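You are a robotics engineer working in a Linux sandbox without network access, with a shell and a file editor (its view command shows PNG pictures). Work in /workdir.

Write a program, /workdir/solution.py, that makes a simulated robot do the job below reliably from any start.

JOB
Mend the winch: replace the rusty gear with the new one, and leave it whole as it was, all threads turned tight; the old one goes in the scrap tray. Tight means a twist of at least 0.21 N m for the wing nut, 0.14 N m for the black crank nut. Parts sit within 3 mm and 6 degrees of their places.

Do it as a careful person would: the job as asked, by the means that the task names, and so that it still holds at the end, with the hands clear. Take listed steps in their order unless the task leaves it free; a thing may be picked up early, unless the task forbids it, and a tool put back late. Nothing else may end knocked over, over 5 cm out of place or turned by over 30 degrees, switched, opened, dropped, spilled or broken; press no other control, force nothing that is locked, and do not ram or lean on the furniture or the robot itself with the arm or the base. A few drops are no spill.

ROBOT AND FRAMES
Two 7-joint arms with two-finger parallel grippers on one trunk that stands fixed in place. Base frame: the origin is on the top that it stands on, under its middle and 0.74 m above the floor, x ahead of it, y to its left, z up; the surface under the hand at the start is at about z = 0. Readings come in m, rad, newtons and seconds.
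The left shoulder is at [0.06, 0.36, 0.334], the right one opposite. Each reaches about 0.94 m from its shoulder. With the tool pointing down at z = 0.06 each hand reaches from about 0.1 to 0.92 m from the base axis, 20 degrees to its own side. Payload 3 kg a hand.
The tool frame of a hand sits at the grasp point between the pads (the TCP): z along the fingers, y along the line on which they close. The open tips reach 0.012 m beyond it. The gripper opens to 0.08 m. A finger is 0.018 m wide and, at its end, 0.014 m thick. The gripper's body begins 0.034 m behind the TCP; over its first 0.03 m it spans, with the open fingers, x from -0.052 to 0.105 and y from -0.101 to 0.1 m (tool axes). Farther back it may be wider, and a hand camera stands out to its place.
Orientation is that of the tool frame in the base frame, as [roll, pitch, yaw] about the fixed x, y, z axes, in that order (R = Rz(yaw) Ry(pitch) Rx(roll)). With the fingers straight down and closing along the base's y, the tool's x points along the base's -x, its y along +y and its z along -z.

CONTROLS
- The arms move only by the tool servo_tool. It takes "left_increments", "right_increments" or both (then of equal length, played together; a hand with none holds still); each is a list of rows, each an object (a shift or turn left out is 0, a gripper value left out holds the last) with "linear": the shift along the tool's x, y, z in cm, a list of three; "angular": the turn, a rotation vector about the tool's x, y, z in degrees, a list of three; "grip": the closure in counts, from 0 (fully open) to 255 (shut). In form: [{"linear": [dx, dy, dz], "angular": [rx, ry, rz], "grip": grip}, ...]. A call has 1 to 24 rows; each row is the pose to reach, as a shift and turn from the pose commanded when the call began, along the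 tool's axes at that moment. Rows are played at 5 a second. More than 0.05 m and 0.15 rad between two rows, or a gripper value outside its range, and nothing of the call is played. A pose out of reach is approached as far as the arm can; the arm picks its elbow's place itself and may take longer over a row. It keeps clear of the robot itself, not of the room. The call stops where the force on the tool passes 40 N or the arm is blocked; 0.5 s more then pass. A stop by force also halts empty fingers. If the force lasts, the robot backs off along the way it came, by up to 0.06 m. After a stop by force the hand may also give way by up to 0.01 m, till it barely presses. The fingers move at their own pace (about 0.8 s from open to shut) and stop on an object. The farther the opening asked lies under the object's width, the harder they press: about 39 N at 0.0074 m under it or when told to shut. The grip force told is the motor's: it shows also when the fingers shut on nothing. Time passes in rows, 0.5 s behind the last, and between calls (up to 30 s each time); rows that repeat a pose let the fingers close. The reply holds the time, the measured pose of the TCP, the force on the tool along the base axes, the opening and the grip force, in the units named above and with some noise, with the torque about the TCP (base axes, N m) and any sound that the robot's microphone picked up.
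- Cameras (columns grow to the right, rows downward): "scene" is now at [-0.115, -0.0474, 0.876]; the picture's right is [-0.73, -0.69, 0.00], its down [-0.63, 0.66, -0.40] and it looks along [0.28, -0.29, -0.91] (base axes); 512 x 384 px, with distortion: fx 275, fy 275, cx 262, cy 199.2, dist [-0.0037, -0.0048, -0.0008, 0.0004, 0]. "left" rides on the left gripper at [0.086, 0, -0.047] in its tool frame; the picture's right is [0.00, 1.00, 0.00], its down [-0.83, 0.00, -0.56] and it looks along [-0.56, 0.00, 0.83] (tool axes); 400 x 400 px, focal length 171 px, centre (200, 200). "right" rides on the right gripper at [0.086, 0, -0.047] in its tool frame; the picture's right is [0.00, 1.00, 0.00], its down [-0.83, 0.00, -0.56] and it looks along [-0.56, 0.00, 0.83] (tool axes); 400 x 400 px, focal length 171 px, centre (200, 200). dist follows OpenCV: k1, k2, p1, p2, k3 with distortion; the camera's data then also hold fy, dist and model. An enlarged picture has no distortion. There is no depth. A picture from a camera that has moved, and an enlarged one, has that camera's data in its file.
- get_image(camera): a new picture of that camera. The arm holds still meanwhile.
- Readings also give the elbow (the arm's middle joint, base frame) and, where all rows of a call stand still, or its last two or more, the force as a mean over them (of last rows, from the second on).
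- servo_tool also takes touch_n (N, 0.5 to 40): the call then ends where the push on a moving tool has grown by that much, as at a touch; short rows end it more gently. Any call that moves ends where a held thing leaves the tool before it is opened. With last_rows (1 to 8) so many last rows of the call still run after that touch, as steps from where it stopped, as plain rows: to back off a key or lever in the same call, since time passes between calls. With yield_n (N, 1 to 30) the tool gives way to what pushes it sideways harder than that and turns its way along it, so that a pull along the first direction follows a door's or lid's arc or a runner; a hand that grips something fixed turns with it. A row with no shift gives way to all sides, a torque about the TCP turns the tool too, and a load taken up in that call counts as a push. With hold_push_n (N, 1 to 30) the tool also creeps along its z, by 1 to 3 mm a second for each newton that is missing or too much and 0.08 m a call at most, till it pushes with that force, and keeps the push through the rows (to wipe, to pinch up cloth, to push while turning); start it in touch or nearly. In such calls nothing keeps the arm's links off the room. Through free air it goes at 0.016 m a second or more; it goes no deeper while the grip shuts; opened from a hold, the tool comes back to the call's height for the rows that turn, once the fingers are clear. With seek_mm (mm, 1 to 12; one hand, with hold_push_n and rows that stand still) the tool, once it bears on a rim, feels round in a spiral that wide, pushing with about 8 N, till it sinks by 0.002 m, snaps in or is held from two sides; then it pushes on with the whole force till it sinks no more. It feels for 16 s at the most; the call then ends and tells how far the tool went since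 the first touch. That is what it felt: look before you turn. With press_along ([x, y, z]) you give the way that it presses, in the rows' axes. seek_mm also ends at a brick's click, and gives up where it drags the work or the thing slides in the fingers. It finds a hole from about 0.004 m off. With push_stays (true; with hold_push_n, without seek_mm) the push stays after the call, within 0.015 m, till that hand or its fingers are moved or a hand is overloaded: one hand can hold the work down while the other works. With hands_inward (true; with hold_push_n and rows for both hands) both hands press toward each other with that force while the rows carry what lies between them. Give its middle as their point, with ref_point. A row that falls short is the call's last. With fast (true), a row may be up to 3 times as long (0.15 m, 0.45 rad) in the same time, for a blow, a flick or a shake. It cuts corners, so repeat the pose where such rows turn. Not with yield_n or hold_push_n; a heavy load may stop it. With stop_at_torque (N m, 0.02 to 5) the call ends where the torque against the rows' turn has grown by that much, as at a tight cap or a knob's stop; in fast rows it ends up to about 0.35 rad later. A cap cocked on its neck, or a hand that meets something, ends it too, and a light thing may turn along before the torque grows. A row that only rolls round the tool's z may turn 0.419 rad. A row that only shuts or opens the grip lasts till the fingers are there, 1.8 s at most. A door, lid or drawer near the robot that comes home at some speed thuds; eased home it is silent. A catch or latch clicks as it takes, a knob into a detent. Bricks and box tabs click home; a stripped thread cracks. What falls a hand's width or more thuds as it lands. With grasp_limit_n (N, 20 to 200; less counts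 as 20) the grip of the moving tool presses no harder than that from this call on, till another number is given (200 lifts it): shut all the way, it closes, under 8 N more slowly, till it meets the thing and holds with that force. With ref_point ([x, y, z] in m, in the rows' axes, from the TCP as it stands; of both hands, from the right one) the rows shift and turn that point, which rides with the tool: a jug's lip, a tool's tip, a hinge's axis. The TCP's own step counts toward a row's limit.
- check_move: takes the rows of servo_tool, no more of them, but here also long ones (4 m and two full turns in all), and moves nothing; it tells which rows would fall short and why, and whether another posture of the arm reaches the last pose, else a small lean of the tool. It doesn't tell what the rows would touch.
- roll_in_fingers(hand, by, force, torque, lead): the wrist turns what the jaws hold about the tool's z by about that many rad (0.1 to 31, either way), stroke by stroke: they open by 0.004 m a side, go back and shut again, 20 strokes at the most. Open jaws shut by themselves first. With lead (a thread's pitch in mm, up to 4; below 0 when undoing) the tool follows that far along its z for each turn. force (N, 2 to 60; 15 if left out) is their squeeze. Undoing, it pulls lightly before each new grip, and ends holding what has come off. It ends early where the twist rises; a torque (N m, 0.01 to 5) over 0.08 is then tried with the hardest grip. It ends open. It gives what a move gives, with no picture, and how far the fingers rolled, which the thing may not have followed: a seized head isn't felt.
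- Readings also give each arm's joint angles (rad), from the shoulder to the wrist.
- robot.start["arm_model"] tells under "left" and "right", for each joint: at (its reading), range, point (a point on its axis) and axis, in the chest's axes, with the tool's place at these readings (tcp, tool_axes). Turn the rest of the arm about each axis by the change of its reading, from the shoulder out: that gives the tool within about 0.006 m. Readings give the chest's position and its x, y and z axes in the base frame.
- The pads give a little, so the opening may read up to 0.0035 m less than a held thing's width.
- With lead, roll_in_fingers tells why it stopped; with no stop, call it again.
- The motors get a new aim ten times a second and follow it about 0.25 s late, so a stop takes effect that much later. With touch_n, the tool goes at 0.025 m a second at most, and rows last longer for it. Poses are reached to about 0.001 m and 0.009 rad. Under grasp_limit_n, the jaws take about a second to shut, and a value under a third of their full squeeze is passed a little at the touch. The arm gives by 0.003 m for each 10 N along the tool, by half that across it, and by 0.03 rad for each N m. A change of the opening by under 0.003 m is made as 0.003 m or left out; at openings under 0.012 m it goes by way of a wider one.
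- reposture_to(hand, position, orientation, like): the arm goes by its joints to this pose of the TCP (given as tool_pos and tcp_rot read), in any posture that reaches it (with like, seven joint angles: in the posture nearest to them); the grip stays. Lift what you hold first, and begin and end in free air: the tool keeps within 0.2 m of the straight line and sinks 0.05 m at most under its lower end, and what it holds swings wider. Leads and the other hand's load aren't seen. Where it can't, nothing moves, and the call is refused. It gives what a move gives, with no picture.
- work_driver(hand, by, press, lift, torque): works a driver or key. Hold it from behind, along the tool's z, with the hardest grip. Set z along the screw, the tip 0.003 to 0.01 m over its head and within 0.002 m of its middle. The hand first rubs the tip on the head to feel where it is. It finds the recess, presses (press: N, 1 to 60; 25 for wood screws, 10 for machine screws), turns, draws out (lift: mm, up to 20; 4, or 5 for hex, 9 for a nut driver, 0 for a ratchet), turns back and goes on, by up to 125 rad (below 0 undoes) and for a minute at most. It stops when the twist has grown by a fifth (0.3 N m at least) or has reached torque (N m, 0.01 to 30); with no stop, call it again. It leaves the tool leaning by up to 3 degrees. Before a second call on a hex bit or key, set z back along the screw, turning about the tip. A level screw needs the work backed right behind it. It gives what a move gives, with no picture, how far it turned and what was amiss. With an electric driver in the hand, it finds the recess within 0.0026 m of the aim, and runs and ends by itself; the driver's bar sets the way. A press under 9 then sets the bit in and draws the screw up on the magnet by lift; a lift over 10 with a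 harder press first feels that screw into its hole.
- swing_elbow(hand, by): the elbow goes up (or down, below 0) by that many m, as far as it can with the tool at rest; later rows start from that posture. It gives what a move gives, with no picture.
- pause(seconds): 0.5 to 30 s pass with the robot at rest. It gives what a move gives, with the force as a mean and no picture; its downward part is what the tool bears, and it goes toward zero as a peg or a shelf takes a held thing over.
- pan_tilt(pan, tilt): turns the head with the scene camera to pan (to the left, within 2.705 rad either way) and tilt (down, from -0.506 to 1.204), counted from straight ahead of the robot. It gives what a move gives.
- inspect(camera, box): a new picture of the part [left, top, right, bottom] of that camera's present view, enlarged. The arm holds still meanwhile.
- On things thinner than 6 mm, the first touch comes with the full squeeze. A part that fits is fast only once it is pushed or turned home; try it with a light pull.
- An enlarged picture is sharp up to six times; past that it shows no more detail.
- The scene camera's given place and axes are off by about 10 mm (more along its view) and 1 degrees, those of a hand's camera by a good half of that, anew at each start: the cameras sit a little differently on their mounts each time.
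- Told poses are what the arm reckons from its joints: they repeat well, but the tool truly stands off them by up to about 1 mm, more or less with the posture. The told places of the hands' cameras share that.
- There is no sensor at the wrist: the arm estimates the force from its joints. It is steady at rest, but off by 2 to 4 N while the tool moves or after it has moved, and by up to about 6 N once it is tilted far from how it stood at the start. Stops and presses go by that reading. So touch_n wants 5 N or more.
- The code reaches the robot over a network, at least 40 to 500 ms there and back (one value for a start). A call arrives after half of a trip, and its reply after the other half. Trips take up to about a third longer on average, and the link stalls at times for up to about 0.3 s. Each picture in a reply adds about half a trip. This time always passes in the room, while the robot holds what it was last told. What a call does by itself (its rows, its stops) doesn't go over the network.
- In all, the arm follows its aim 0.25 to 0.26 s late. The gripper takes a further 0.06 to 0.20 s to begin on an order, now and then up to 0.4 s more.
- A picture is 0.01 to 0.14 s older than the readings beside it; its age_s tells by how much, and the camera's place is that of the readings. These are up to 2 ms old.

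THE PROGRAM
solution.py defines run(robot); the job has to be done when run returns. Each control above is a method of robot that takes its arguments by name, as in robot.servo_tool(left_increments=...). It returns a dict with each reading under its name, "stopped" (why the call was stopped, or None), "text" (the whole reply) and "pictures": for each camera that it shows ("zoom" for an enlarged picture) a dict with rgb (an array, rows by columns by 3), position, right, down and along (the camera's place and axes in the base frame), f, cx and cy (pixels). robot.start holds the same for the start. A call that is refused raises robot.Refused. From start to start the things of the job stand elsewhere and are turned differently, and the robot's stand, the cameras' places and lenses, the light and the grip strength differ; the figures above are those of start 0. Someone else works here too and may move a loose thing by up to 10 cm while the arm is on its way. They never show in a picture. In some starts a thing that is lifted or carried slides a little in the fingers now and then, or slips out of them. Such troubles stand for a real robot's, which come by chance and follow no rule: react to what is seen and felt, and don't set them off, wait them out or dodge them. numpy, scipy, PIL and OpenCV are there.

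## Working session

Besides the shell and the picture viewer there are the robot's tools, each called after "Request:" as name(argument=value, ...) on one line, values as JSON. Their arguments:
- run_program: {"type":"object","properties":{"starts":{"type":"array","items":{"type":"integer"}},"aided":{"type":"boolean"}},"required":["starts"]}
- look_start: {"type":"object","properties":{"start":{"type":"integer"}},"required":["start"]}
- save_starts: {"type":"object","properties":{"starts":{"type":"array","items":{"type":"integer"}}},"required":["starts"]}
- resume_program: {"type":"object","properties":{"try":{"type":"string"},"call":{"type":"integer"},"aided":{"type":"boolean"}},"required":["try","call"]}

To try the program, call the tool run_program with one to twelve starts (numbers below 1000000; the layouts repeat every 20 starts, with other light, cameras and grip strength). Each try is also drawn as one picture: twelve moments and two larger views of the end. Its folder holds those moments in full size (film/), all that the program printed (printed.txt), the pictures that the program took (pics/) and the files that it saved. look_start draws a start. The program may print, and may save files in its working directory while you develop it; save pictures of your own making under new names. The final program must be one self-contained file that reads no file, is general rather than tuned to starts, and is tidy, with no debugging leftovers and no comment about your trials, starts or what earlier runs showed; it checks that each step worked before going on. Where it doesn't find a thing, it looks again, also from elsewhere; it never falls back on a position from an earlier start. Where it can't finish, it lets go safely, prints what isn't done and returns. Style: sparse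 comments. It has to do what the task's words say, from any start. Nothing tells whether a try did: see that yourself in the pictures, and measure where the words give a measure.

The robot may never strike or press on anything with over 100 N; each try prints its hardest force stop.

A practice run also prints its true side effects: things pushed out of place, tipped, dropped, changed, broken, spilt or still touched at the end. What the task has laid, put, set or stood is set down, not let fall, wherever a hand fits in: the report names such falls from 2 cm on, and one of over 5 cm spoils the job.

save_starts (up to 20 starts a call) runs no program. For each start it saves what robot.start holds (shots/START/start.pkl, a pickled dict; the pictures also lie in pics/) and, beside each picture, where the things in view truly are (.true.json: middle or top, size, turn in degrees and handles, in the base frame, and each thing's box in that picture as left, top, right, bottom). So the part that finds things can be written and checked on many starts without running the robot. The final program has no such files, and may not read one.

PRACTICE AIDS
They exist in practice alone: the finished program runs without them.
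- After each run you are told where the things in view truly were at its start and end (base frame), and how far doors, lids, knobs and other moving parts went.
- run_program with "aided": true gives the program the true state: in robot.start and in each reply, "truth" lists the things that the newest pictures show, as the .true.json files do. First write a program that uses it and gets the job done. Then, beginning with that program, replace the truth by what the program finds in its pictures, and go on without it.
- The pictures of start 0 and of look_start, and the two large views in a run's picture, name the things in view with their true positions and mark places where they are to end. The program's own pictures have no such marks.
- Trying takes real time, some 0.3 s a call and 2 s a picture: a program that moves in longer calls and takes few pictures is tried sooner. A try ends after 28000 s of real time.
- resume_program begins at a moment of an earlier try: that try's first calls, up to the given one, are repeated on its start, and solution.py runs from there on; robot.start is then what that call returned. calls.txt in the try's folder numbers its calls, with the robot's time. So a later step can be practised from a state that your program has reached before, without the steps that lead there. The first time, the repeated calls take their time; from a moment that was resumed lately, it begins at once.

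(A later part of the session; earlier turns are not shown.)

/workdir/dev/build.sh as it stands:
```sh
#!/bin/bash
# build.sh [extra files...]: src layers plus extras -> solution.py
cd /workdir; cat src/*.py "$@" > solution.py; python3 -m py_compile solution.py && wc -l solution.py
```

```bash
cd /workdir && cat src/60_eyes.py src/40_arm.py
```

```text
class Eyes:
    """Keeps track of where the things are."""

    def __init__(self, robot):
        self.robot, self.bench, self.chance = robot, Bench(), np.random.default_rng(0)
        self.arms = [Arm(robot, side) for side in ('right', 'left')]
        self.old, self.new = gear('rusty gear', 'rust'), gear('new gear', 'gold')
        self.plate, self.crank, self.knob = cover_plate(), crank(), black_nut()
        self.wings = [wing_nut(-STUD), wing_nut(STUD)]
        self.stack = [self.plate, *self.wings, self.crank, self.knob]
        self.winch = Winch([self.old] + self.stack)
        self.tray = Thing('scrap tray', {'red': tray_shape()}, PI)
        self.origin = None  # where the winch belongs

    def where(self, thing):
        return self.winch.pose @ self.winch.fitted[thing] if thing in self.winch.fitted else thing.pose

    def loose(self, *apart):
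        held = [arm.held for arm in self.arms]
        return [thing for thing in [self.winch, self.tray, self.old, self.new] + self.stack
                if thing.pose is not None and thing not in [*held, *apart]]

    def heights(self, *apart, margin=0.015):
        return self.bench.heights([(thing.shape, thing.pose) for thing in self.loose(*apart) if not thing.lost], margin)

    def around(self, thing):
        """The shapes that may hide a thing."""
        held = [(arm.held.shape, arm.at @ arm.held.in_hand) for arm in self.arms if arm.held not in (None, thing)]
        return [(other.shape, other.pose) for other in self.loose(thing) if not other.lost] + held

    def patches(self, view, thing):
        """Where a picture shows the thing's colour, at the height of its mark."""
        z, area = thing.resting(np.eye(3))[1][2], norm(np.ptp(thing.mark.corners(), axis=0) / 2) ** 2
        return [view.on_level(uv, z) for uv in blobs(view, thing.colour, z, 0.1 * area, 3.5 * area)]

    def floors(self, thing, point):
        """The heights at which a fallen part may lie there: on the winch's foot or plate, on the bench, or on a small part."""
        if self.winch.covers(point):
            return 0.009, 0.058
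        near = any(norm((other.pose[:3, 3] - point)[:2]) < thing.extent() for other in self.loose(thing, self.winch))
        return (0, 0.016) if near else (0,)

    def any_way_up(self, view, part, point):
        """The pose of a part that may be propped anyhow: a rough search over all its turns, then ever finer ones."""
        others, uv = self.around(part), view.project(point)
        lying = [part.resting(R) for R in Rotation.from_quat(self.chance.normal(size=(3000, 4))).as_matrix()]
        poses = [moved(T, view.on_level(uv, mark[2]) - mark) for T, mark in lying]
        for spread, step in zip((0.12, 0.07, 0.04), part.extent() / np.array([12, 18, 25])):
            ranked = search([view], part.shape, poses, grid(5 * step, step), step, others)[:60]
            best = [T for _, T in sorted(ranked, key=lambda entry: -entry[0] * (0.3 + part.coloured(view, entry[1])))[:12]]
            poses = [pose(middle, turn(tilt)) @ moved(T, -middle) for T in best
                     for middle in [centre(apply(T, part.shape.corners()))] for tilt in self.chance.normal(0, spread, (25, 3))]
        return match([view], part.shape, poses, grid(2 * step, step), step, PROPPED, others)

    def merit(self, views, thing, T, quality):
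        """How well a fitted pose explains the pictures, colours included; 0 if it can't be the thing."""
        share = np.mean([thing.coloured(view, T) for view in views])
        twin = any(other.name == thing.name and norm((self.where(other) - T)[:2, 3]) < 0.015
                   for other in self.loose(thing) + list(self.winch.fitted))
        return quality * share * (quality > 0.4 and share > 0.2 and not twin and not thing.belied(views[0], T))

    def identify(self, views, thing, point, falls=(), thorough=False):
        """How well the patch seen toward a point fits the thing (0 if it isn't that), and in which pose."""
        found, step, others = [], thing.extent() / 25, self.around(thing)
        for fall, floor in itertools.product([0 * Z, *falls], (0, 0.009, 0.016, 0.058) if len(falls) else (0,)):
            T, mark = thing.resting(turn(fall))
            middle = views[0].on_level(views[0].project(point), floor + mark[2])
            if not len(falls) or floor in self.floors(thing, middle):
                span, spread = (2 * PI, FALLEN) if fall.any() else (thing.period + 0.01, ON_BENCH)
                poses = [level(middle, yaw) @ moved(T, -mark) for yaw in np.arange(0, span, 0.1)]
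                found.append(match(views, thing.shape, poses, grid(12 * step, step), step, spread, others))
        if thorough and len(falls) and all(quality < 0.7 for _, quality in found):
            found.append(self.any_way_up(views[0], thing, point))
        rated = [(0, 0, None)] + [(self.merit(views, thing, T, quality), quality, T) for T, quality in found]
        return max(rated, key=lambda entry: entry[0])[1:]

    def spot(self, views, thing):
        """Looks for a standing thing at each patch of its colour; tells whether it is there."""
        tried, found = [], [(0, None)]
        for point in (point for view in views for point in self.patches(view, thing)):
            showing = [view for view in views if view.inside(view.project(point), 10)]
            near = sorted(showing, key=lambda view: -view.scale(point))[:3]
            if near and found[-1][0] < 0.58 and all(norm(point - other) > thing.extent() / 3 for other in tried):
                tried.append(point)
                found.append(self.identify(near, thing, point))
        thing.pose = max(found, key=lambda entry: entry[0])[1]
        return thing.pose is not None

    def trace(self, view, thing):
        """Refines the pose of a thing on the bench."""
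        standing = lean(thing.pose) < 0.1 and thing.pose[2, 3] < 0.002
        spread = ON_BENCH if standing else FALLEN
        for span, reach, step in ((0.04 if thing is self.winch else 0.3, 0.008, 0.001), (0.5, 0.024, 0.002)):
            poses = turned(thing.pose, thing.turns(span, 3 * step))
            T, quality = match([view], thing.shape, poses, grid(reach, step), step, spread, self.around(thing))
            if quality > thing.SEEN - thing.faint + 5 * (reach - 0.008) and not thing.belied(view, T):
                return thing.place(level(T[:3, 3] * [1, 1, 0], heading(T)) if standing else T)
        thing.lost = True
        raise Setback('the %s is not where it was' % thing.name)

    def trace_fitted(self, view, part):
        """Refines the turn and height of a part on the winch; tells whether it is seen there."""
        winch, seat = self.winch, self.winch.fitted[part]
        winch.give_up(part)
        found = []
        for span, heights in ((0.1, [-0.001, 0, 0.001]), (PI, np.arange(-0.002, 0.032, 0.001) + part.seat[2, 3] - seat[2, 3])):
            poses = turned(part.pose @ part.sag, part.turns(span))
            found.append(match([view], part.shape, poses, np.outer(heights, Z), 0.001, ON_PIN, self.around(part)))
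        T, quality = found[int(found[1][1] > found[0][1] + 0.05)]
        seen = quality > part.SEEN and quality * part.coloured(view, T) > 0.16
        if seen:
            z = T[2, 3] if abs(T[2, 3] - seat[2, 3]) > 0.003 else seat[2, 3]
            seat = level(np.r_[seat[:2, 3], z], heading(T) - heading(winch.pose))
        winch.take(part, seat)
        return seen

    def trace_held(self, arm):
        """Looks whether the held part has slid in the fingers, and notes how it sits then."""
        part = arm.held
        view = arm.look(apply(arm.at @ part.in_hand, part.shape.corners()), 0.02)
        axes, before = view.tool[:3, :3], view.tool @ part.in_hand
        quality = support([view], part.shape, fit([view], part.shape, before, IN_HAND, axes=axes, reaches=(3, 2, 1.5)))
        shifts, found = grid(0.012, 0.001, axes.T[::2] * [[0.5], [1]]), [(0, before)]
        for turns, handicap in SLIDES if quality < 0.75 else ():
            poses = [view.tool @ pose(R=turn(vector)) @ part.in_hand for vector in turns]
            T, better = match([view], part.shape, poses, shifts, 0.001, SLID, axes=axes)
            found.append((better - handicap, T))
        better, T = max(found, key=lambda entry: entry[0])
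        slid = better > max(0.55, quality + 0.2)
        if slid:
            part.in_hand = inverse(view.tool) @ T
        return slid

    def sight(self, arm, thing):
        """A close look at a thing that is about to be touched, or has just been."""
        fitted = thing in self.winch.fitted
        whole = self.winch if fitted else thing
        view = arm.look(whole.corners(), 0.025)
        unhidden, every = (len(view.visible(whole.shape, whole.pose, others)[0]) for others in (self.around(whole), ()))
        if unhidden >= 0.4 * every:
            self.trace(view, whole)
        if fitted and not self.trace_fitted(view, thing):
            self.winch.give_up(thing)
            thing.lost = True
            raise Setback('the %s is not on the winch' % thing.name)

    def on_seat(self, arm, part):
        """Looks whether a lost part has dropped onto its pin."""
        last = part.pose
        if norm((self.winch.pose @ part.seat - last)[:2, 3]) > 0.04:
            return False
        view = arm.look(self.winch.corners(), 0.025)
        self.winch.take(part, level(part.seat[:3, 3], heading(last) - heading(self.winch.pose)))
        with contextlib.suppress(Setback):
            self.trace(view, self.winch)
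        self.winch.lost = False
        seen = self.trace_fitted(view, part)
        if not seen:
            self.winch.give_up(part)
            part.pose, part.lost = last, True
        return seen

    def guesses(self, arm, thing, reach, thorough):
        """Close pictures of the patches of a lost thing's colour near its last place, each with the pose that fits it."""
        last = thing.pose[:3, 3] * [1, 1, 0]
        wide = arm.look(last + reach * circle(8), thing.extent())
        points = [p for p in self.patches(wide, thing) + [last] if norm(p - last) < reach + thing.extent()]
        found = []
        for k, point in enumerate(sorted(points, key=lambda p: norm(p - last))[:8]):
            view = arm.look(point[None], 2 * thing.extent())
            quality, T = self.identify([view], thing, point, thing.falls, thorough and k < 4)
            if quality:
                found.append((view, T))
            if quality > 0.75:
                break
        return found

    def second_look(self, arm, thing, view, guess):
        """How well a guess holds from another side, and the pose that both pictures show."""
        views, others, found = [view, arm.look(apply(guess, thing.shape.corners()), 0.025)], self.around(thing), []
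        middle = centre(apply(guess, thing.shape.corners()))
        ray = unit(middle - view.camera()[:3, 3])
        tipped = [pose(middle, turn(tilt)) @ moved(guess, -middle) for tilt in grid(0.4, 0.08, unit(np.cross(ray, [X, Y])))]
        lying = turned(guess, thing.turns(0.2)), grid(0.003, 0.001), FALLEN if lean(guess) > 0.05 else ON_BENCH, 0
        propped = tipped, grid(0.025, 0.001, [ray]), PROPPED, 0.05
        for poses, shifts, spread, handicap in (lying, propped):
            T = match(views, thing.shape, poses, shifts, 0.001, spread, others)[0]
            each = [support([one], thing.shape, fit([one], thing.shape, T, np.full(6, 0.001), others, reaches=(3, 2)), others)
                    for one in views]
            found.append(((min(each) + np.mean(each)) / 2 - handicap, T))
        return max(found, key=lambda entry: entry[0])

    def found_at(self, thing, T):
        if thing is self.winch:
            self.origin = T @ inverse(thing.pose) @ self.origin
        stayed = norm(centre(apply(T, thing.shape.corners())) - centre(thing.corners())) < 0.005
        thing.faint, thing.stray = min(thing.faint + 0.05, 0.15) * stayed, True
        thing.place(T)
        self.bench.bare |= self.bench.footprint(thing.corners(), 0.01)


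FLIP = pose(R=np.diag([-1.0, 1.0, -1.0]))
HIGH = 0.33  # the fingers pass over everything on the bench
WRIST = 2.0  # how far the wrist is turned from its middle, rad
# The hand's hull in the tool's axes: its bar, the pieces before and behind that, and the camera; then the wrist.
STRIPS = ((np.linspace(-0.022, 0.022, 5), 0.1, -0.031), ((-0.033, 0.033), 0.1, -0.075), ((-0.03, 0.03), 0.09, -0.098),
          ((-0.053, -0.038), 0.04, -0.042), ((0.05,), 0.025, -0.065), ((0.07, 0.088, 0.106), 0.025, -0.048))
BODY = np.array([[x, y, z] for xs, half, z in STRIPS for x in xs for y in np.linspace(-half, half, round(half / 0.00625) + 1)]
                + [p for z in np.arange(0.065, 0.29, 0.022) for p in np.clip(z / 2, 0.055, 0.075) * circle(16) - z * Z])


class Setback(Exception):
    """A step went wrong in a way that a new look and try may mend."""


class Stuck(Exception):
    """The job can't go on."""


class NoWay(Stuck):
    """No move was found for what is wanted."""


def hand(p, yaw):
    return level(p, yaw) @ FLIP


def leaning(yaw, tilt, shallow):
    """The hand leaning on the origin, its tips as low as if it stood upright; if shallow, they reach less far past it."""
    sine = math.sin(tilt)
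    shift = [-0.012 * sine * abs(sine) * shallow, 0, 0.012 * (1 - math.cos(tilt)) - 0.009 * abs(sine)]
    return hand(0 * Z, yaw) @ pose(shift, turn(tilt * Y))


def hand_yaw(T):
    return np.arctan2(-T[..., 1, 0] - T[..., 0, 1], T[..., 1, 1] - T[..., 0, 0])


def fingertips(width):
    return np.array([[x, side * (width / 2 + y), z] for x in (-0.009, 0.009) for side in (-1, 1)
                     for y, z in ((0, 0.012), (0.014, 0.012), (0.025, -0.018))])


def caution(shift, z):
    """The least number of rows for a shift that ends at that height: among the things the hand goes slowly."""
    return max(norm(shift[:2]) / 0.015 * (z < 0.13), -shift[2] / 0.008 * (z < 0.22))


class Arm:
    def __init__(self, robot, side):
        self.robot, self.side = robot, side
        self.sign = 1 if side == 'right' else -1
        self.shoulder = np.array(robot.start['arm_model'][side]['point'][0]) * [1, 1, 0]
        self.read(robot.start)
        self.goal = self.at
        picture = robot.start['pictures'][side]
        self.mount = Mount(inverse(self.at) @ camera_pose(picture))
        self.lens = picture['f'], picture['cx']
        self.home = self.station(0.34, -0.15)
        self.held, self.held_width = None, 0.0  # the part in the fingers
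        self.bumps, self.hampered = 0, False

    def read(self, reply):
        def get(name):
            return np.array(reply['%s_%s' % (self.side, name)], float)

        self.at = pose(get('tool_pos'), Rotation.from_euler('xyz', get('tcp_rot')).as_matrix())
        self.force, self.twist = get('ft_force'), get('wrist_torque')[2]
        self.width, self.joints = float(get('width')), get('joint angles')
        return reply

    def radius(self, p):
        return np.linalg.norm((p - self.shoulder)[..., :2], axis=-1)

    def bearing(self, p):
        return np.arctan2(p[..., 1] - self.shoulder[1], p[..., 0] - self.shoulder[0])

    def inward(self, T):
        return self.sign * self.bearing(T[:3, 3])

    def around(self, radius, bearing, z):
        return self.shoulder + [radius * math.cos(bearing), radius * math.sin(bearing), z]

    def middle(self, p):
        """The yaw at which the wrist is in the middle of its range."""
        return self.bearing(p) + self.sign * PI / 4

    def wrist(self, T):
        return wrap(hand_yaw(T) - self.middle(T[..., :3, 3]))

    def over(self, p, wrist=0.0):
        return hand(p, self.middle(p) + wrist)

    def station(self, radius, inward):
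        return self.over(self.around(radius, self.sign * inward, HIGH))

    def crowding(self, p):
        """How far (m) places lie outside the zone in which this hand works with ease."""
        other = np.linalg.norm((p - self.shoulder * [1, -1, 0])[..., :2], axis=-1)
        gaps = 0.31 - self.radius(p), self.radius(p) - 0.74, 0.265 - other, 0.2 - np.linalg.norm(p[..., :2], axis=-1)
        return np.maximum(gaps, 0).sum(0)

    def strain(self, T):
        """How hard poses are for the arm. A leaning hand bends the wrist, and rolls it if it leans aside."""
        p, way = T[..., :3, 3], T[..., :3, 2]
        out = unit((p - self.shoulder) * [1, 1, 0])
        bend = 1.85 * (self.radius(p) - 0.33) + 3 * (p[..., 2] - 0.03) - 1.6 * (way * out).sum(-1)
        aside = np.cross(out, way)[..., 2]
        wrist = abs(self.wrist(T) + 0.7 * np.arctan2(aside, np.maximum(bend, 0.2)))
        rim = (T[..., :2, :] @ np.array([[0, 0.1, -0.04, 1], [0, -0.1, -0.04, 1], [0.1, 0, -0.05, 1]]).T).swapaxes(-1, -2)
        column = np.linalg.norm(np.stack([rim[..., 0], abs(rim[..., 1])], -1) - abs(self.shoulder[:2]), axis=-1).min(-1)
        excess = np.maximum([0.2 * (wrist - WRIST), 0.15 * (0.6 * abs(aside) - bend - 0.2), 3 * (0.115 - column)], 0)
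        return self.crowding(p - 0.2 * way) + excess.sum(0)

    def rows(self, poses, widths=None):
        rows, last = [], np.zeros(3)
        for k, T in enumerate(poses):
            step = inverse(self.goal) @ T
            vector = turn_vector(step[:3, :3])
            if norm(last) > 2 and vector @ last < 0:
                vector = vector - 2 * PI * unit(vector)
            last = vector
            rows.append({'linear': (step[:3, 3] * 100).tolist(), 'angular': np.degrees(vector).tolist()})
            if widths and widths.get(k) is not None:
                rows[-1]['grip'] = int(round(np.clip(255 * (1 - widths[k] / 0.08), 0, 255)))
        return {self.side + '_increments': rows}

    def reaches(self, poses):
        return 'fall short' not in self.robot.check_move(**self.rows(poses))['text']

    def play(self, poses, widths=None, **options):
        """One call of up to 24 poses; widths maps a row to the opening asked there. Tells why it stopped."""
        start = self.goal
        stopped = self.read(self.robot.servo_tool(**self.rows(poses, widths), **options))['stopped']
        self.goal = self.at if stopped else poses[-1]
        if stopped and "row's line" in stopped:
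            way = unit(poses[-1][:3, 3] - start[:3, 3])
            self.goal = moved(poses[-1], way * (way @ (self.at[:3, 3] - poses[-1][:3, 3])))
        if self.held and self.width < 0.4 * self.held_width:
            part, self.held = self.held, None
            part.pose, part.lost = self.at @ part.in_hand, True
            raise Setback('the %s slipped out of the fingers' % part.name)
        return stopped

    def line(self, start, end, count=40):
        """Poses on a straight way that keeps off the shoulder and never winds the wrist past its stops."""
        a, b = start[:3, 3], end[:3, 3]
        wrists = [self.wrist(T) for T in (start, end)]
        leans = [turn_vector(hand(0 * Z, hand_yaw(T))[:3, :3].T @ T[:3, :3]) for T in (start, end)]
        length, poses = norm((b - a)[:2]), []
        for t in np.linspace(0, 1, count + 1):
            p = a + t * (b - a)
            nearest = min(self.radius(a) + t * length / 2, self.radius(b) + (1 - t) * length / 2, 0.32)
            p = self.around(max(self.radius(p), nearest), self.bearing(p), p[2])
            wrist, tilt = (first + t * (last - first) for first, last in (wrists, leans))
            poses.append(self.over(p, wrist) @ pose(R=turn(tilt)))
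        return np.array(poses)

    def follow(self, poses, step=0.03, swing=0.13, width=None, **options):
        """Plays a way, cut into rows of that length; tells why it stopped."""
        poses = [self.goal] + list(poses)
        moves = [(b[:3, 3] - a[:3, 3], turn_vector(b[:3, :3] @ a[:3, :3].T)) for a, b in zip(poses, poses[1:])]
        cost = np.cumsum([0] + [max(norm(shift) / step, norm(vector) / swing, caution(shift, T[2, 3]), 1e-6)
                                for (shift, vector), T in zip(moves, poses[1:])])
        count, rows = math.ceil(cost[-1]), []
        for place in np.interp(np.arange(1, count + 1) / count * cost[-1], cost, range(len(cost))):
            k = min(int(place), len(moves) - 1)
            shift, vector = ((place - k) * part for part in moves[k])
            rows.append(pose(poses[k][:3, 3] + shift, turn(vector) @ poses[k][:3, :3]))
        for k in range(0, count, 24):
            stopped = self.play(rows[k:k + 24], {0: width}, **options)
            if stopped:
                return stopped
        return None

    def miss(self, target):
        return mismatch(target, self.at)

    def resting(self):
        return self.miss(self.home) < 0.02

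    def run_through(self, poses, within=0.003, **options):
        """A way through free air that has to arrive; else the hand goes back."""
        start = self.goal
        if self.follow(poses, **options):
            self.bumps += 1
            raise (Setback if self.bumps < 5 else Stuck)('the %s arm met something on its way' % self.side)
        for _ in range(2):
            if within < self.miss(poses[-1]) < 0.03:
                self.goal = self.at
                self.follow(poses[-1:])
        if self.miss(poses[-1]) > 0.003:
            self.goal = self.at
        if self.miss(poses[-1]) > within:
            self.follow([start, *poses[:np.argmin([self.miss(T) for T in poses])]][::-1])
            self.goal, self.hampered = self.at, True
            raise Setback('the %s arm fell short' % self.side)

    def move(self, target, within=0.003, **options):
        self.run_through(self.line(self.goal, target), within, **options)

    def rise(self, z):
        if self.goal[2, 3] < z - 0.01:
            self.straighten()
        if self.goal[2, 3] < z - 0.001:
            self.run_through([moved(self.goal, (z - self.goal[2, 3]) * Z)], 0.01)

    def retreat(self, z):
        """Goes up as far toward that height as the arm can, and from there upright to where it moves freely."""
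        self.straighten()
        self.follow([moved(self.goal, (z - self.goal[2, 3]) * Z)])
        self.goal, p = self.at, self.at[:3, 3]
        self.move(self.over(self.around(np.clip(self.radius(p), 0.28, 0.76), self.bearing(p), z), self.wrist(self.at)), 0.01)

    def lower(self, target, force=6):
        """Goes slowly down until the push grows by force; tells how far over the target it ended."""
        self.goal = moved(self.goal, (self.at - self.goal)[2, 3] * Z)
        if not self.follow([moved(target, max((self.goal - target)[2, 3] - 0.003, 0) * Z), target], 0.0035, touch_n=force):
            self.goal = moved(target, (self.at - target)[:3, 3] * [1, 1, 0])  # a slow descent shows the aim's drift
        return (self.at - target)[2, 3]

    def pull(self, height, force):
        """Goes slowly up; tells whether nothing held the hand back."""
        target = moved(self.goal, height * Z)
        return not self.follow([target], 0.005, touch_n=force) and self.force[2] > -force

    def jaws(self, width):
        self.play([self.goal], {0: width})

    def grips(self, width):
        """Tells whether the shut fingers have something of up to that width between them."""
        self.held_width = self.width
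        return 0.001 < self.width < width + 0.0035

    def let_go(self, gap):
        part, self.held = self.held, None
        if part:
            part.pose = self.at @ part.in_hand
        self.jaws(self.width + gap)

    def rest(self):
        self.read(self.robot.pause(seconds=0.5))

    def swing(self, by):
        self.read(self.robot.swing_elbow(hand=self.side, by=by))

    def straighten(self):
        """Brings an elbow that has drifted sideways back up; a shoulder at its stop is eased off it first."""
        if abs(math.sin(self.joints[1]) * math.sin(self.joints[2])) > 0.18 and not self.twisted():
            if abs(self.joints[0]) > 2.8:
                self.follow([moved(self.goal, 0.004 * unit((self.goal[:3, 3] - self.shoulder) * [1, 1, 0]))])
            self.swing(0.2)

    def twisted(self):
        """Tells whether the shoulder has wound half round, which swings the elbow wide on the way outward."""
        return abs(self.joints[2]) > 1.7

    def unfold(self):
        """Goes by the joints to an easy posture high up, if the elbow has swung so far aside that it hampers the arm."""
        hampered, self.hampered = self.hampered, False
        if hampered and abs(math.sin(self.joints[1]) * math.sin(self.joints[2])) > 0.4:
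            self.follow([moved(self.goal, (HIGH - self.goal[2, 3]) * Z)])
            T = self.station(0.4, np.clip(self.inward(self.at), 0, 0.9))
            angles = Rotation.from_matrix(T[:3, :3]).as_euler('xyz').tolist()
            easy = [self.inward(T), -0.5, 0, 2.5, 0, 1.1, -PI / 4]
            self.read(self.robot.reposture_to(hand=self.side, position=T[:3, 3].tolist(), orientation=angles, like=easy))
            self.goal = self.at

    def look(self, points=None, margin=0.01):
        """A picture from the hand, enlarged round the points."""
        self.rest()
        if points is None:
            return View(self.robot.get_image(camera=self.side)['pictures'][self.side], self.mount, self.width, self.at[:3, 3])
        f, half = self.lens
        c = apply(inverse(self.at @ self.mount.true()), points)
        depth = np.maximum(c[:, 2:], 0.03)
        uv, pad = f * c[:, :2] / depth + half, f * margin / depth
        low, high = (uv - pad).min(0).clip(0, 2 * half), (uv + pad).max(0).clip(0, 2 * half)
        size = int(np.clip((high - low).max(), half / 3, 2 * half))
        corner = ((low + high - size) / 2).clip(0, 2 * half - size).astype(int)
        reply = self.robot.inspect(camera=self.side, box=corner.tolist() + (corner + size).tolist())
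        return View(reply['pictures']['zoom'], self.mount, self.width, self.at[:3, 3])
```

```bash
cd /workdir && cat src/50_things.py; cat dev/brief.sh; cat dev/log.py
```

```text
# How freely a pose may be fitted: three shifts (m) and three turns (rad).
ON_BENCH = 0.005, 0.005, 0.0003, 0.003, 0.003, 0.2
FALLEN = 0.005, 0.005, 0.001, 0.15, 0.15, 0.2
PROPPED = 0.005, 0.005, 0.005, 0.3, 0.3, 0.3
ON_PIN = 0.0005, 0.0005, 0.002, 0.035, 0.035, 0.3
IN_HAND = 0.001, 0.0005, 0.001, 0.005, 0.02, 0.01
SLID = 0.002, 0.0005, 0.004, 0.01, 0.1, 0.02
# The turns that a part may have made between the fingers, and how much better than a small tilt each has to fit.
SLIDES = (grid(0.15, 0.05, [Y]), 0), (grid(0.16, 0.04, (Y, Z)), 0.05), (grid(0.6, 0.05, [Y]), 0.1)
THREAD = 12 * PI  # the length of the winch's threads
GAP = 0.014  # by how much the fingers open wider than what they take


class Thing:
    """Something that the job needs: its pieces by colour, the most telling first, and the turn after which it looks the same."""
    SEEN = 0.47  # the least support in a picture, if it is where it is thought to be

    def __init__(self, name, pieces, period):
        self.name, self.pieces, self.period = name, pieces, period
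        roughness = max(piece.roughness for piece in pieces.values())
        self.shape = functools.reduce(Shape.add, pieces.values(), Shape(roughness=roughness))
        self.colour, self.mark = next(iter(pieces.items()))
        self.pose, self.lost, self.stray, self.falls = None, False, False, ()
        self.faint = 0.0  # by how much less will do, where it has proved hard to make out

    def coloured(self, view, T):
        """The share of it that has the right colour in a picture, if it is at that pose."""
        covers = {colour: view.cover(piece, T) for colour, piece in self.pieces.items()}
        return min(view.colours[colour][cover].sum() / max(cover.sum(), 1) for colour, cover in covers.items())

    def belied(self, view, T):
        """Tells whether a picture rules out a pose that its outline fits."""
        return False

    def corners(self):
        return apply(self.pose, self.shape.corners())

    def place(self, T):
        """Notes a pose that a picture gave, kept from sinking into the bench."""
        self.pose, self.lost = moved(T, -apply(T, self.shape.corners())[:, 2].min().clip(None, 0) * Z), False

    def outline(self):
        return np.concatenate([self.shape.corners(), self.shape.edges[::5, 0]])

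    def extent(self):
        return norm(np.ptp(self.shape.corners(), axis=0)) / 2

    def turns(self, span, step=0.003):
        """Turns about z to try within that span, each moving the thing's rim by step."""
        step /= np.linalg.norm(self.shape.corners()[:, :2], axis=1).max()
        return grid(min(span, self.period / 2), step, ([1],))[:, 0]

    def resting(self, R):
        """The pose in which the thing lies on the origin with that orientation, and where its mark is then."""
        corners = self.shape.corners() @ R.T
        T = pose(-np.r_[centre(corners)[:2], corners[:, 2].min()], R)
        return T, centre(apply(T, self.mark.corners()))


class Part(Thing):
    """A thing that the fingers take at grip, with the hand at one of the yaws; falls are the turns that lay it over."""

    def __init__(self, name, pieces, period, seat, grip, yaws, falls=(), waist=0.0, lever=0.01, sag=0.0, deeper=0.0, spares=()):
        super().__init__(name, pieces, period)
        self.seat, self.grip, self.yaws = pose(seat), np.array(grip), np.radians(yaws)
        self.falls, self.waist = falls, waist  # fallen over, it is held at its waist
        self.lever = lever  # how far from its axis it has to fit
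        self.sag = pose(R=turn(-sag * X))  # how it hangs on its seat
        self.deeper = deeper  # how much lower a leaning hand has to take it
        self.spares = spares  # where else it may be taken, only to be moved
        self.in_hand = None

    def fallen(self):
        return self.pose is not None and lean(self.pose) > 0.4

    def toppling(self):
        """The level axis about which the part has fallen over."""
        axis = np.cross(Z, self.pose[:3, 2])
        return unit(axis if norm(axis) > 0.3 else self.pose[:3, 0] * [1, 1, 0])

    def level_at(self, point):
        """A level frame in which the fingers take a point of the part."""
        if not self.fallen():
            return pose(point)
        p, axis = apply(self.pose, point), self.toppling()
        p[2] = max(p[2], self.corners()[:, 2].min() + 0.013)
        return inverse(self.pose) @ level(p, math.atan2(-axis[0], axis[1]))

    def holds(self, freedom=0):
        """Poses of the tool on the part, to fit it or stand it up; with freedom 1 or 2, ever odder ones, only to move it."""
        points, ways = [self.grip - bool(freedom) * self.deeper * Z], [(yaw, 0) for yaw in self.yaws]
        if self.fallen():
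            points, ways = [self.waist * Z], [(0, 0.78), (PI, -0.5)]
        if freedom == 1:
            yaws = self.yaws if len(self.yaws) > 2 and not self.fallen() else np.arange(4) * PI / 2
            ways = itertools.product(yaws, (0, 0.33, -0.33, 0.6, -0.55))
        if freedom == 2:
            points += list(np.array(self.spares))
            ways = itertools.product(np.arange(24) * PI / 12, np.arange(-0.9, 1.1, 0.15))
        holds = [self.level_at(point) @ leaning(yaw, tilt, freedom > 0) for point, (yaw, tilt) in itertools.product(points, ways)]
        return [hold @ pose(self.fallen() * np.mean(self.sides(hold)) * Y) for hold in holds
                if apply(inverse(hold), self.shape.corners())[:, 2].min() > -0.03 and 0 < self.span(hold) < 0.06]

    def fits_from(self, hold):
        """Tells whether a hold is near enough to a proper one for fitting the part."""
        return lean(hold @ FLIP) < 0.25 and norm(hold[:3, 3] - self.grip) < 0.009

    def stances(self, freedom=0):
        """How it may be set down: upright, or, if it has fallen over, as nearly so as the hand gets it."""
        if not self.fallen():
            return [np.eye(4)]
        angles = [0] if freedom else np.minimum(lean(self.pose) - np.array([0, 0.25, 0.5]), [1.6, 1.35, 1.1])
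        return [self.resting(turn(-angle * self.toppling()) @ self.pose[:3, :3])[0] for angle in angles]

    def sides(self, hold):
        """Where along their way the pads meet the part."""
        ticks = np.arange(-0.05, 0.05, 0.0004)
        points = apply(hold, grid(0.009, 0.003, (X, Z))[:, None] + 0.003 * Z + ticks[:, None] * Y)
        inside = sum((points @ planes[:, :3].T + planes[:, 3] < 0).all(2).any(0) for planes, _ in self.shape.solids)
        return ticks[inside > 0][[0, -1]] if inside.any() else np.zeros(2)

    def span(self, hold):
        return np.ptp(self.sides(hold))


class Nut(Part):
    """A threaded part. Open fingers drive wings after some play, and rise by hop to turn back over them."""

    def __init__(self, *part, pitch, tight, play=0.0, hop=0.0, **more):
        super().__init__(*part, **more)
        self.pitch, self.tight, self.play, self.hop = pitch, tight, play, hop
        self.width = self.span(hand(self.grip, 0))
        self.opening = self.width + 0.011
        self.driving = self.opening if play else 0.0
        self.undone = 0.0  # rad from its tight place

    def holds(self, freedom=0):
        """A nut isn't taken end-on: a pad would wedge between its wings."""
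        return [hold for hold in super().holds(freedom) if abs(hold[2, 1]) < 0.7]

    def height(self, turned=0.0):
        return np.clip(self.undone + turned, 0, THREAD) * self.pitch / (2 * PI)


class CapNut(Nut):
    def belied(self, view, T):
        """It looks alike from both ends, but for the dark hole in its foot."""
        facing = unit(apply(inverse(T), view.camera()[:3, 3]) - 0.008 * Z)[2]
        end = 0.016 * (facing > 0) * Z
        hole, face = (np.median(sample(view.image, view.project(apply(T, end + radius * circle(12)))))
                      for radius in (0.0015, 0.008))
        return abs(facing) > 0.4 and (hole < 0.6 * face) == (facing > 0)


def gear(name, colour):
    return Part(name, {colour: gear_shape()}, PI / 3, (SPINDLE, 0, 0.012), (0, 0, 0.085), range(30, 360, 60), [1.6 * X], 0.062,
                spares=[(0, 0, 0.078)])


def wing_nut(x):
    falls = [turn_vector(turn(fall) @ turn(roll * Z)) for fall in (1.57 * X, 0.83 * Y) for roll in (-0.35, 0, 0.35)]
    falls += [2.1 * X, PI * X]
    return Nut('wing nut', {'steel': wing_shape()}, PI, (x, 0, 0.058), (0, 0, 0.024), (0, 180), falls, 0.012,
               pitch=0.001, tight=0.21, play=0.5, hop=0.01, deeper=0.0095)


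def black_nut():
    return CapNut('black nut', {'black': knob_shape()}, 0, (SPINDLE, 0, 0.1), (0, 0, 0.0155), range(0, 360, 30),
                  [1.57 * X, PI * X], 0.01, pitch=0.00125, tight=0.14)


def crank():
    falls = np.outer([-1.57, -1.0, -0.5, 0.5, 1.0, 1.57], Y)
    return Part('crank', {'black': handle_shape(), 'steel': crank_shape()}, 2 * PI, (SPINDLE, 0, 0.0835), (0, 0, 0.0185),
                (0, 180), falls, 0.02, sag=0.052, spares=[(0, 0.045, 0.008), (0, 0.075, 0.034)])


def cover_plate():
    return Part('cover plate', {'blue': plate_shape()}, 2 * PI, (0, 0, 0.054), (-0.03, 0, 0.0155), (0, 180),
                [0.25 * Y, -0.25 * Y, 0.5 * X, -0.5 * X], lever=STUD, spares=[(0.03, 0, 0.0155)])


class Winch(Part):
    """The frame with the parts that are on it. To slide it, the hand takes the cover plate, or else the drum."""
    SEEN = 0.41
    AXLE = -0.09 * X  # led by its other end, it turns about this point

    def __init__(self, parts):
        super().__init__('winch', {'blue': frame_shape()}, 2 * PI, (0, 0, 0), (0, 0, 0), ())
        self.frame, self.fitted = self.shape, {}
        for part in parts:
            self.take(part, part.seat)

    def take(self, part, seat):
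        self.fitted[part], part.pose, part.lost = seat, None, False
        self.rebuild()

    def give_up(self, part):
        part.pose = self.pose @ self.fitted.pop(part)
        self.rebuild()

    def rebuild(self):
        self.shape = Shape().add(self.frame)
        for part, seat in self.fitted.items():
            self.shape.add(part.shape, seat @ part.sag)

    def covers(self, point):
        return (abs(apply(inverse(self.pose), point)[:2]) < [0.095, 0.05]).all()

    def holds(self, freedom=0):
        ways = (-0.04, 0.068, -0.2, 0), (-0.04, 0.068, -0.35, PI), (0.083, 0.059, 0.5, PI), (0.083, 0.059, 0.6, 0)
        if not any(part.name == 'cover plate' for part in self.fitted):
            ways = (DRUM, 0.052, -0.5, 0), (DRUM, 0.052, -0.4, PI)
        return [pose([x, 0, z], turn(tilt * Y)) @ hand(0 * Z, yaw) for x, z, tilt, yaw in ways]

    def bends(self, places, hold):
        """The turns before and after the straight way to each place. Held at its end, it only runs lengthwise."""
        steps = inverse(self.pose) @ places
        shifts = steps[:, :3, :3] @ self.AXLE + steps[:, :3, 3] - self.AXLE
        first = wrap(np.arctan2(shifts[:, 1], shifts[:, 0]), PI) * (np.linalg.norm(shifts, axis=1) > 0.01) * (hold[0, 3] > 0)
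        return first, np.arctan2(steps[:, 1, 0], steps[:, 0, 0]) - first

    def effort(self, places, hold):
        return abs(np.array(self.bends(places, hold))).sum(0) * (0.1 if hold[0, 3] > 0 else 1)

    def sweep(self, place, hold):
        (first,), (second,) = self.bends(place[None], hold)
        a, b = apply(self.pose, self.AXLE), apply(place, self.AXLE)
        ticks = np.linspace(0, 3, 25)
        shares, angles = np.interp(ticks, range(4), [0, 0, 1, 1]), np.interp(ticks, range(4), [0, first, first, first + second])
        return np.array([level(a + share * (b - a), heading(self.pose) + angle) @ pose(-self.AXLE)
                         for share, angle in zip(shares, angles)])
#!/bin/bash
# brief.sh run: plans, setbacks and stops
grep -E '^== step|FAULT|^!!|     plan \(|> (drag|draw_back|slide_winch|find|start_over)|STOP.*passed' /workdir/runs/$1/log.txt | sed -e 's/ lean / l/g; s/ yaw / y/g; s/  */ /g; s/Trying again://' | cut -c1-${W:-120} | uniq -c | sed 's/^ *1 //; s/^ *//'


# ---- development tail: logging and checkpoints ----
import pickle as _pickle, os as _os, traceback as _tb, time as _time
np.set_printoptions(precision=2, suppress=True, linewidth=220)
RESUME = None


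class _Log:
    f = None
    calls = 0
    truth = {}
    pic = 0


def log(*a):
    if _Log.f is None:
        _Log.f = open('log.txt', 'w')
    print(*a, file=_Log.f, flush=True)


_print = print


def print(*a, **k):
    if 'file' not in k:
        log('!!', *a)
    _print(*a, **k)


def _pp(T):
    return '[%.1f %.1f %.1f] yaw %.1f lean %.1f' % (*(T[:3, 3] * 1000), math.degrees(heading(T)), math.degrees(lean(T)))


class _Proxy:
    def __init__(self, robot):
        self._r, self.start, self.Refused = robot, robot.start, robot.Refused

    def __getattr__(self, name):
        def call(**kw):
            r = getattr(self._r, name)(**kw)
            _Log.calls += 1
            side = 'left' if 'left_increments' in kw or kw.get('hand') == 'left' or kw.get('camera') == 'left' else 'right' if name != 'pause' else _Log.side
            _Log.side = side
            opts = {k: (len(v) if k.endswith('increments') else round(v, 3) if isinstance(v, float) else v) for k, v in kw.items()}
            if name == 'pause' and not _Log.every:
                _Log.reply = r
                return r
            s = '  #%d %s %s' % (_Log.calls, name, ' '.join('%s=%s' % (k[:5], v) for k, v in opts.items()))
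            if name == 'check_move':
                s += ' ' + r['text'][:160]
            elif side + '_tool_pos' in r and name not in ('inspect', 'get_image'):
                T = pose(r[side + '_tool_pos'], Rotation.from_euler('xyz', r[side + '_tcp_rot']).as_matrix())
                q = r[side + '_joint angles']
                s += ' t%.0f %s f%s tq %.2f w %.1f q3 %.2f q7 %.2f q2 %.2f ey %.2f' % (r['clock'], _pp(T @ FLIP), np.array(r[side + '_ft_force']).round(0), r[side + '_wrist_torque'][2], r[side + '_width'] * 1000, q[2], q[6], q[1], r[side + '_elbow'][1])
                if r['stopped']:
                    s += ' STOP ' + r['stopped'].replace('the force on the tool changed by as much as was asked', 'touch').replace("the commanded pose now lies on the row's line, as far along as the tool got", 'line').replace('stopped in ', '')[:150]
                s += ''.join(' | ' + l for l in r['text'].split('\n') if not l.startswith(('left', 'right', 'chest', 'head', 'clock', 'stopped', 'truth', 'stops so far')) and l.strip())[:200]
            log(s)
            job = _Log.job
            for arm in job.arms if job and name == 'servo_tool' else ():
                if arm.held and arm.side == side:
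                    want = T @ arm.held.in_hand
                    c = arm.held.shape.corners()
                    mid = apply(want, (c.min(0) + c.max(0)) / 2)
                    ts = [t for t in r.get('truth', []) if 'centre' in t and arm.held.name.split()[0] in t['name'] and arm.held.name.split()[-1] == t['name'].split()[-1]]
                    if ts:
                        t = min(ts, key=lambda t: norm(np.array(t['centre']) - mid))
                        d = T[:3, :3].T @ (np.array(t['centre']) - mid) * 1000
                        if norm(d) > 2.5 or abs(t['tilt'] - math.degrees(lean(want))) > 2:
                            log('        SLID?', t['name'], d.round(1), 'tilt', t['tilt'], 'vs %.1f' % math.degrees(lean(want)))
            seen = {}
            for t in r.get('truth', []):
                if 'centre' in t and any(k in t['name'] for k in ('winch', 'gear', 'nut', 'tray')):
                    seen.setdefault(t['name'], []).append(t)
            for n, ts in seen.items():
                now = ' & '.join('%s y%s t%s z%s' % (t['centre'], t['yaw'], t['tilt'], t['foot_top_z'][0]) for t in ts)
                if now != _Log.truth.get(n) and (name != 'servo_tool' or r['stopped'] or _Log.every):
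                    _Log.truth[n] = now
                    log('        T', n, now)
            return r
        return call


_Log.every, _Log.side, _Log.job = False, 'right', None
_match = match


def match(views, shape, poses, *a, **k):
    t = _time.time()
    T, q = _match(views, shape, poses, *a, **k)
    log('     match n%d %s q %.2f (%.1fs)' % (len(shape.edges), _pp(T), q, _time.time() - t))
    return T, q


_support = support


def support(views, shape, T, others=()):
    q = _support(views, shape, T, others)
    if __import__('sys')._getframe(1).f_code.co_name == 'trace_held':
        log('     nominal q %.2f' % q, _pp(T))
    return q


_reconcile = reconcile


def reconcile(views, shape, poses):
    T = _reconcile(views, shape, poses)
    log('     reconciled', _pp(T), ['%.2f/%.2f' % (_support([v], shape, T), _support([v], v.fingers, v.tool)) for v in views])
    return T


def _trace(cls, name):
    inner = getattr(cls, name)

    def outer(self, *a, **k):
        log('   >', name, *[x.name if isinstance(x, Thing) else x.side if isinstance(x, Arm) else '%.4f' % x if isinstance(x, float) else '' for x in a])
        before = name == 'trace_held' and a[0].held.in_hand
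        r = inner(self, *a, **k)
        if name == 'trace_held':
            h = inverse(a[0].held.in_hand) @ FLIP
            d = a[0].held.in_hand @ inverse(before)
            log('     hold', _pp(h), 'slid %s' % r, 'change', d[:3, 3] * 1000, np.degrees(turn_vector(d[:3, :3])), 'world', _pp(a[0].at @ a[0].held.in_hand))
        if name == 'twist':
            log('     twist %.2f at %.0f' % (r, math.degrees(a[0].undone)))
        if name == 'calibrate':
            log('     mount', self.arm.mount.error * 1000, _pp(self.winch.pose))
        if name == 'second_look':
            log('     second %.2f' % r[0], _pp(r[1]))
        if name in ('choose', 'plan_slide'):
            log('     plan', r and (r[0].side, _pp(r[1] @ FLIP), _pp(r[2])))
        return r
    setattr(cls, name, outer)


for _n in 'choose plan_slide grasp lift set_down trace_held trace_fitted align slide_winch park find recover push_home calibrate twist start_thread on_seat guesses second_look start_over give_up drag draw_back'.split():
    if hasattr(Job, _n):
        _trace(Job, _n)
_do = Job.do


def _state(job):
    import copy
    robot = job.robot
    job.robot = job.arms[0].robot = job.arms[1].robot = None
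    mod = __import__('sys').modules
    try:
        return _dump(job)
    finally:
        job.robot = job.arms[0].robot = job.arms[1].robot = robot


class _P(_pickle.Pickler):
    def persistent_id(self, o):
        if isinstance(o, type) and globals().get(o.__name__) is o and o.__name__ in ('Job', 'Arm', 'Mount', 'Bench', 'Shape', 'Thing', 'Part', 'Nut', 'CapNut', 'Winch'):
            return o.__name__


class _U(_pickle.Unpickler):
    def persistent_load(self, n):
        return globals()[n]


def _dump(o):
    import io, zlib
    b = io.BytesIO()
    _P(b).dump(o)
    return zlib.compress(b.getvalue())


def _logged_do(self, step, *parts):
    _Log.step += 1
    _Log.job = self
    if _Log.step <= _Log.skip:
        return
    log('== step', _Log.step, step.__name__, *[p.name for p in parts], 'after call', _Log.calls)
    open('job%02d.bin' % _Log.step, 'wb').write(_state(self))
    return _do(self, step, *parts)


Job.do = _logged_do
_Log.step = _Log.skip = 0
_run, _init = run, Job.__init__


def _resumed_init(self, robot):
    import io, zlib
    self.__dict__.update(_U(io.BytesIO(zlib.decompress(RESUME[0]))).load().__dict__)
    self.robot = self.arms[0].robot = self.arms[1].robot = robot
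    _Log.skip, _Log.calls = RESUME[1] - 1, RESUME[2]
    self.tray.__dict__.update({k: v for k, v in Thing('scrap tray', {'red': tray_shape()}, PI).__dict__.items() if k not in ('pose', 'lost')})
    self.winch.__dict__.update({k: v for k, v in Winch([]).__dict__.items() if k in ('pieces', 'colour', 'mark', 'frame')})
    for a, b in zip([self.old, self.new] + self.stack, [gear('rusty gear', 'rust'), gear('new gear', 'gold'), cover_plate(), wing_nut(-STUD), wing_nut(STUD), crank(), black_nut()]):
        a.__dict__.update({k: v for k, v in b.__dict__.items() if k not in ('pose', 'lost', 'seat', 'in_hand', 'undone')})
    self.winch.rebuild()
    self.winch.faint, self.winch.stray, self.knob.__class__ = 0.0, False, CapNut
    for arm in self.arms:
        arm.bumps, arm.hampered = 0, False
    self.chance = np.random.default_rng(0)
    self.shunned, self.missed = [], []
    _Log.job = self


def run(robot):
    if RESUME:
        Job.__init__ = _resumed_init
    try:
        _run(_Proxy(robot))
    except Exception:
        log(_tb.format_exc())
        print(_tb.format_exc()[-600:])
    print('steps', _Log.step)
```

```bash
cd /workdir && cp solution.py dev/final_b.py && dev/build.sh dev/log.py && grep -n '^RESUME' solution.py | cut -c1-60
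```

```text
2278 solution.py
2070:RESUME = None
```

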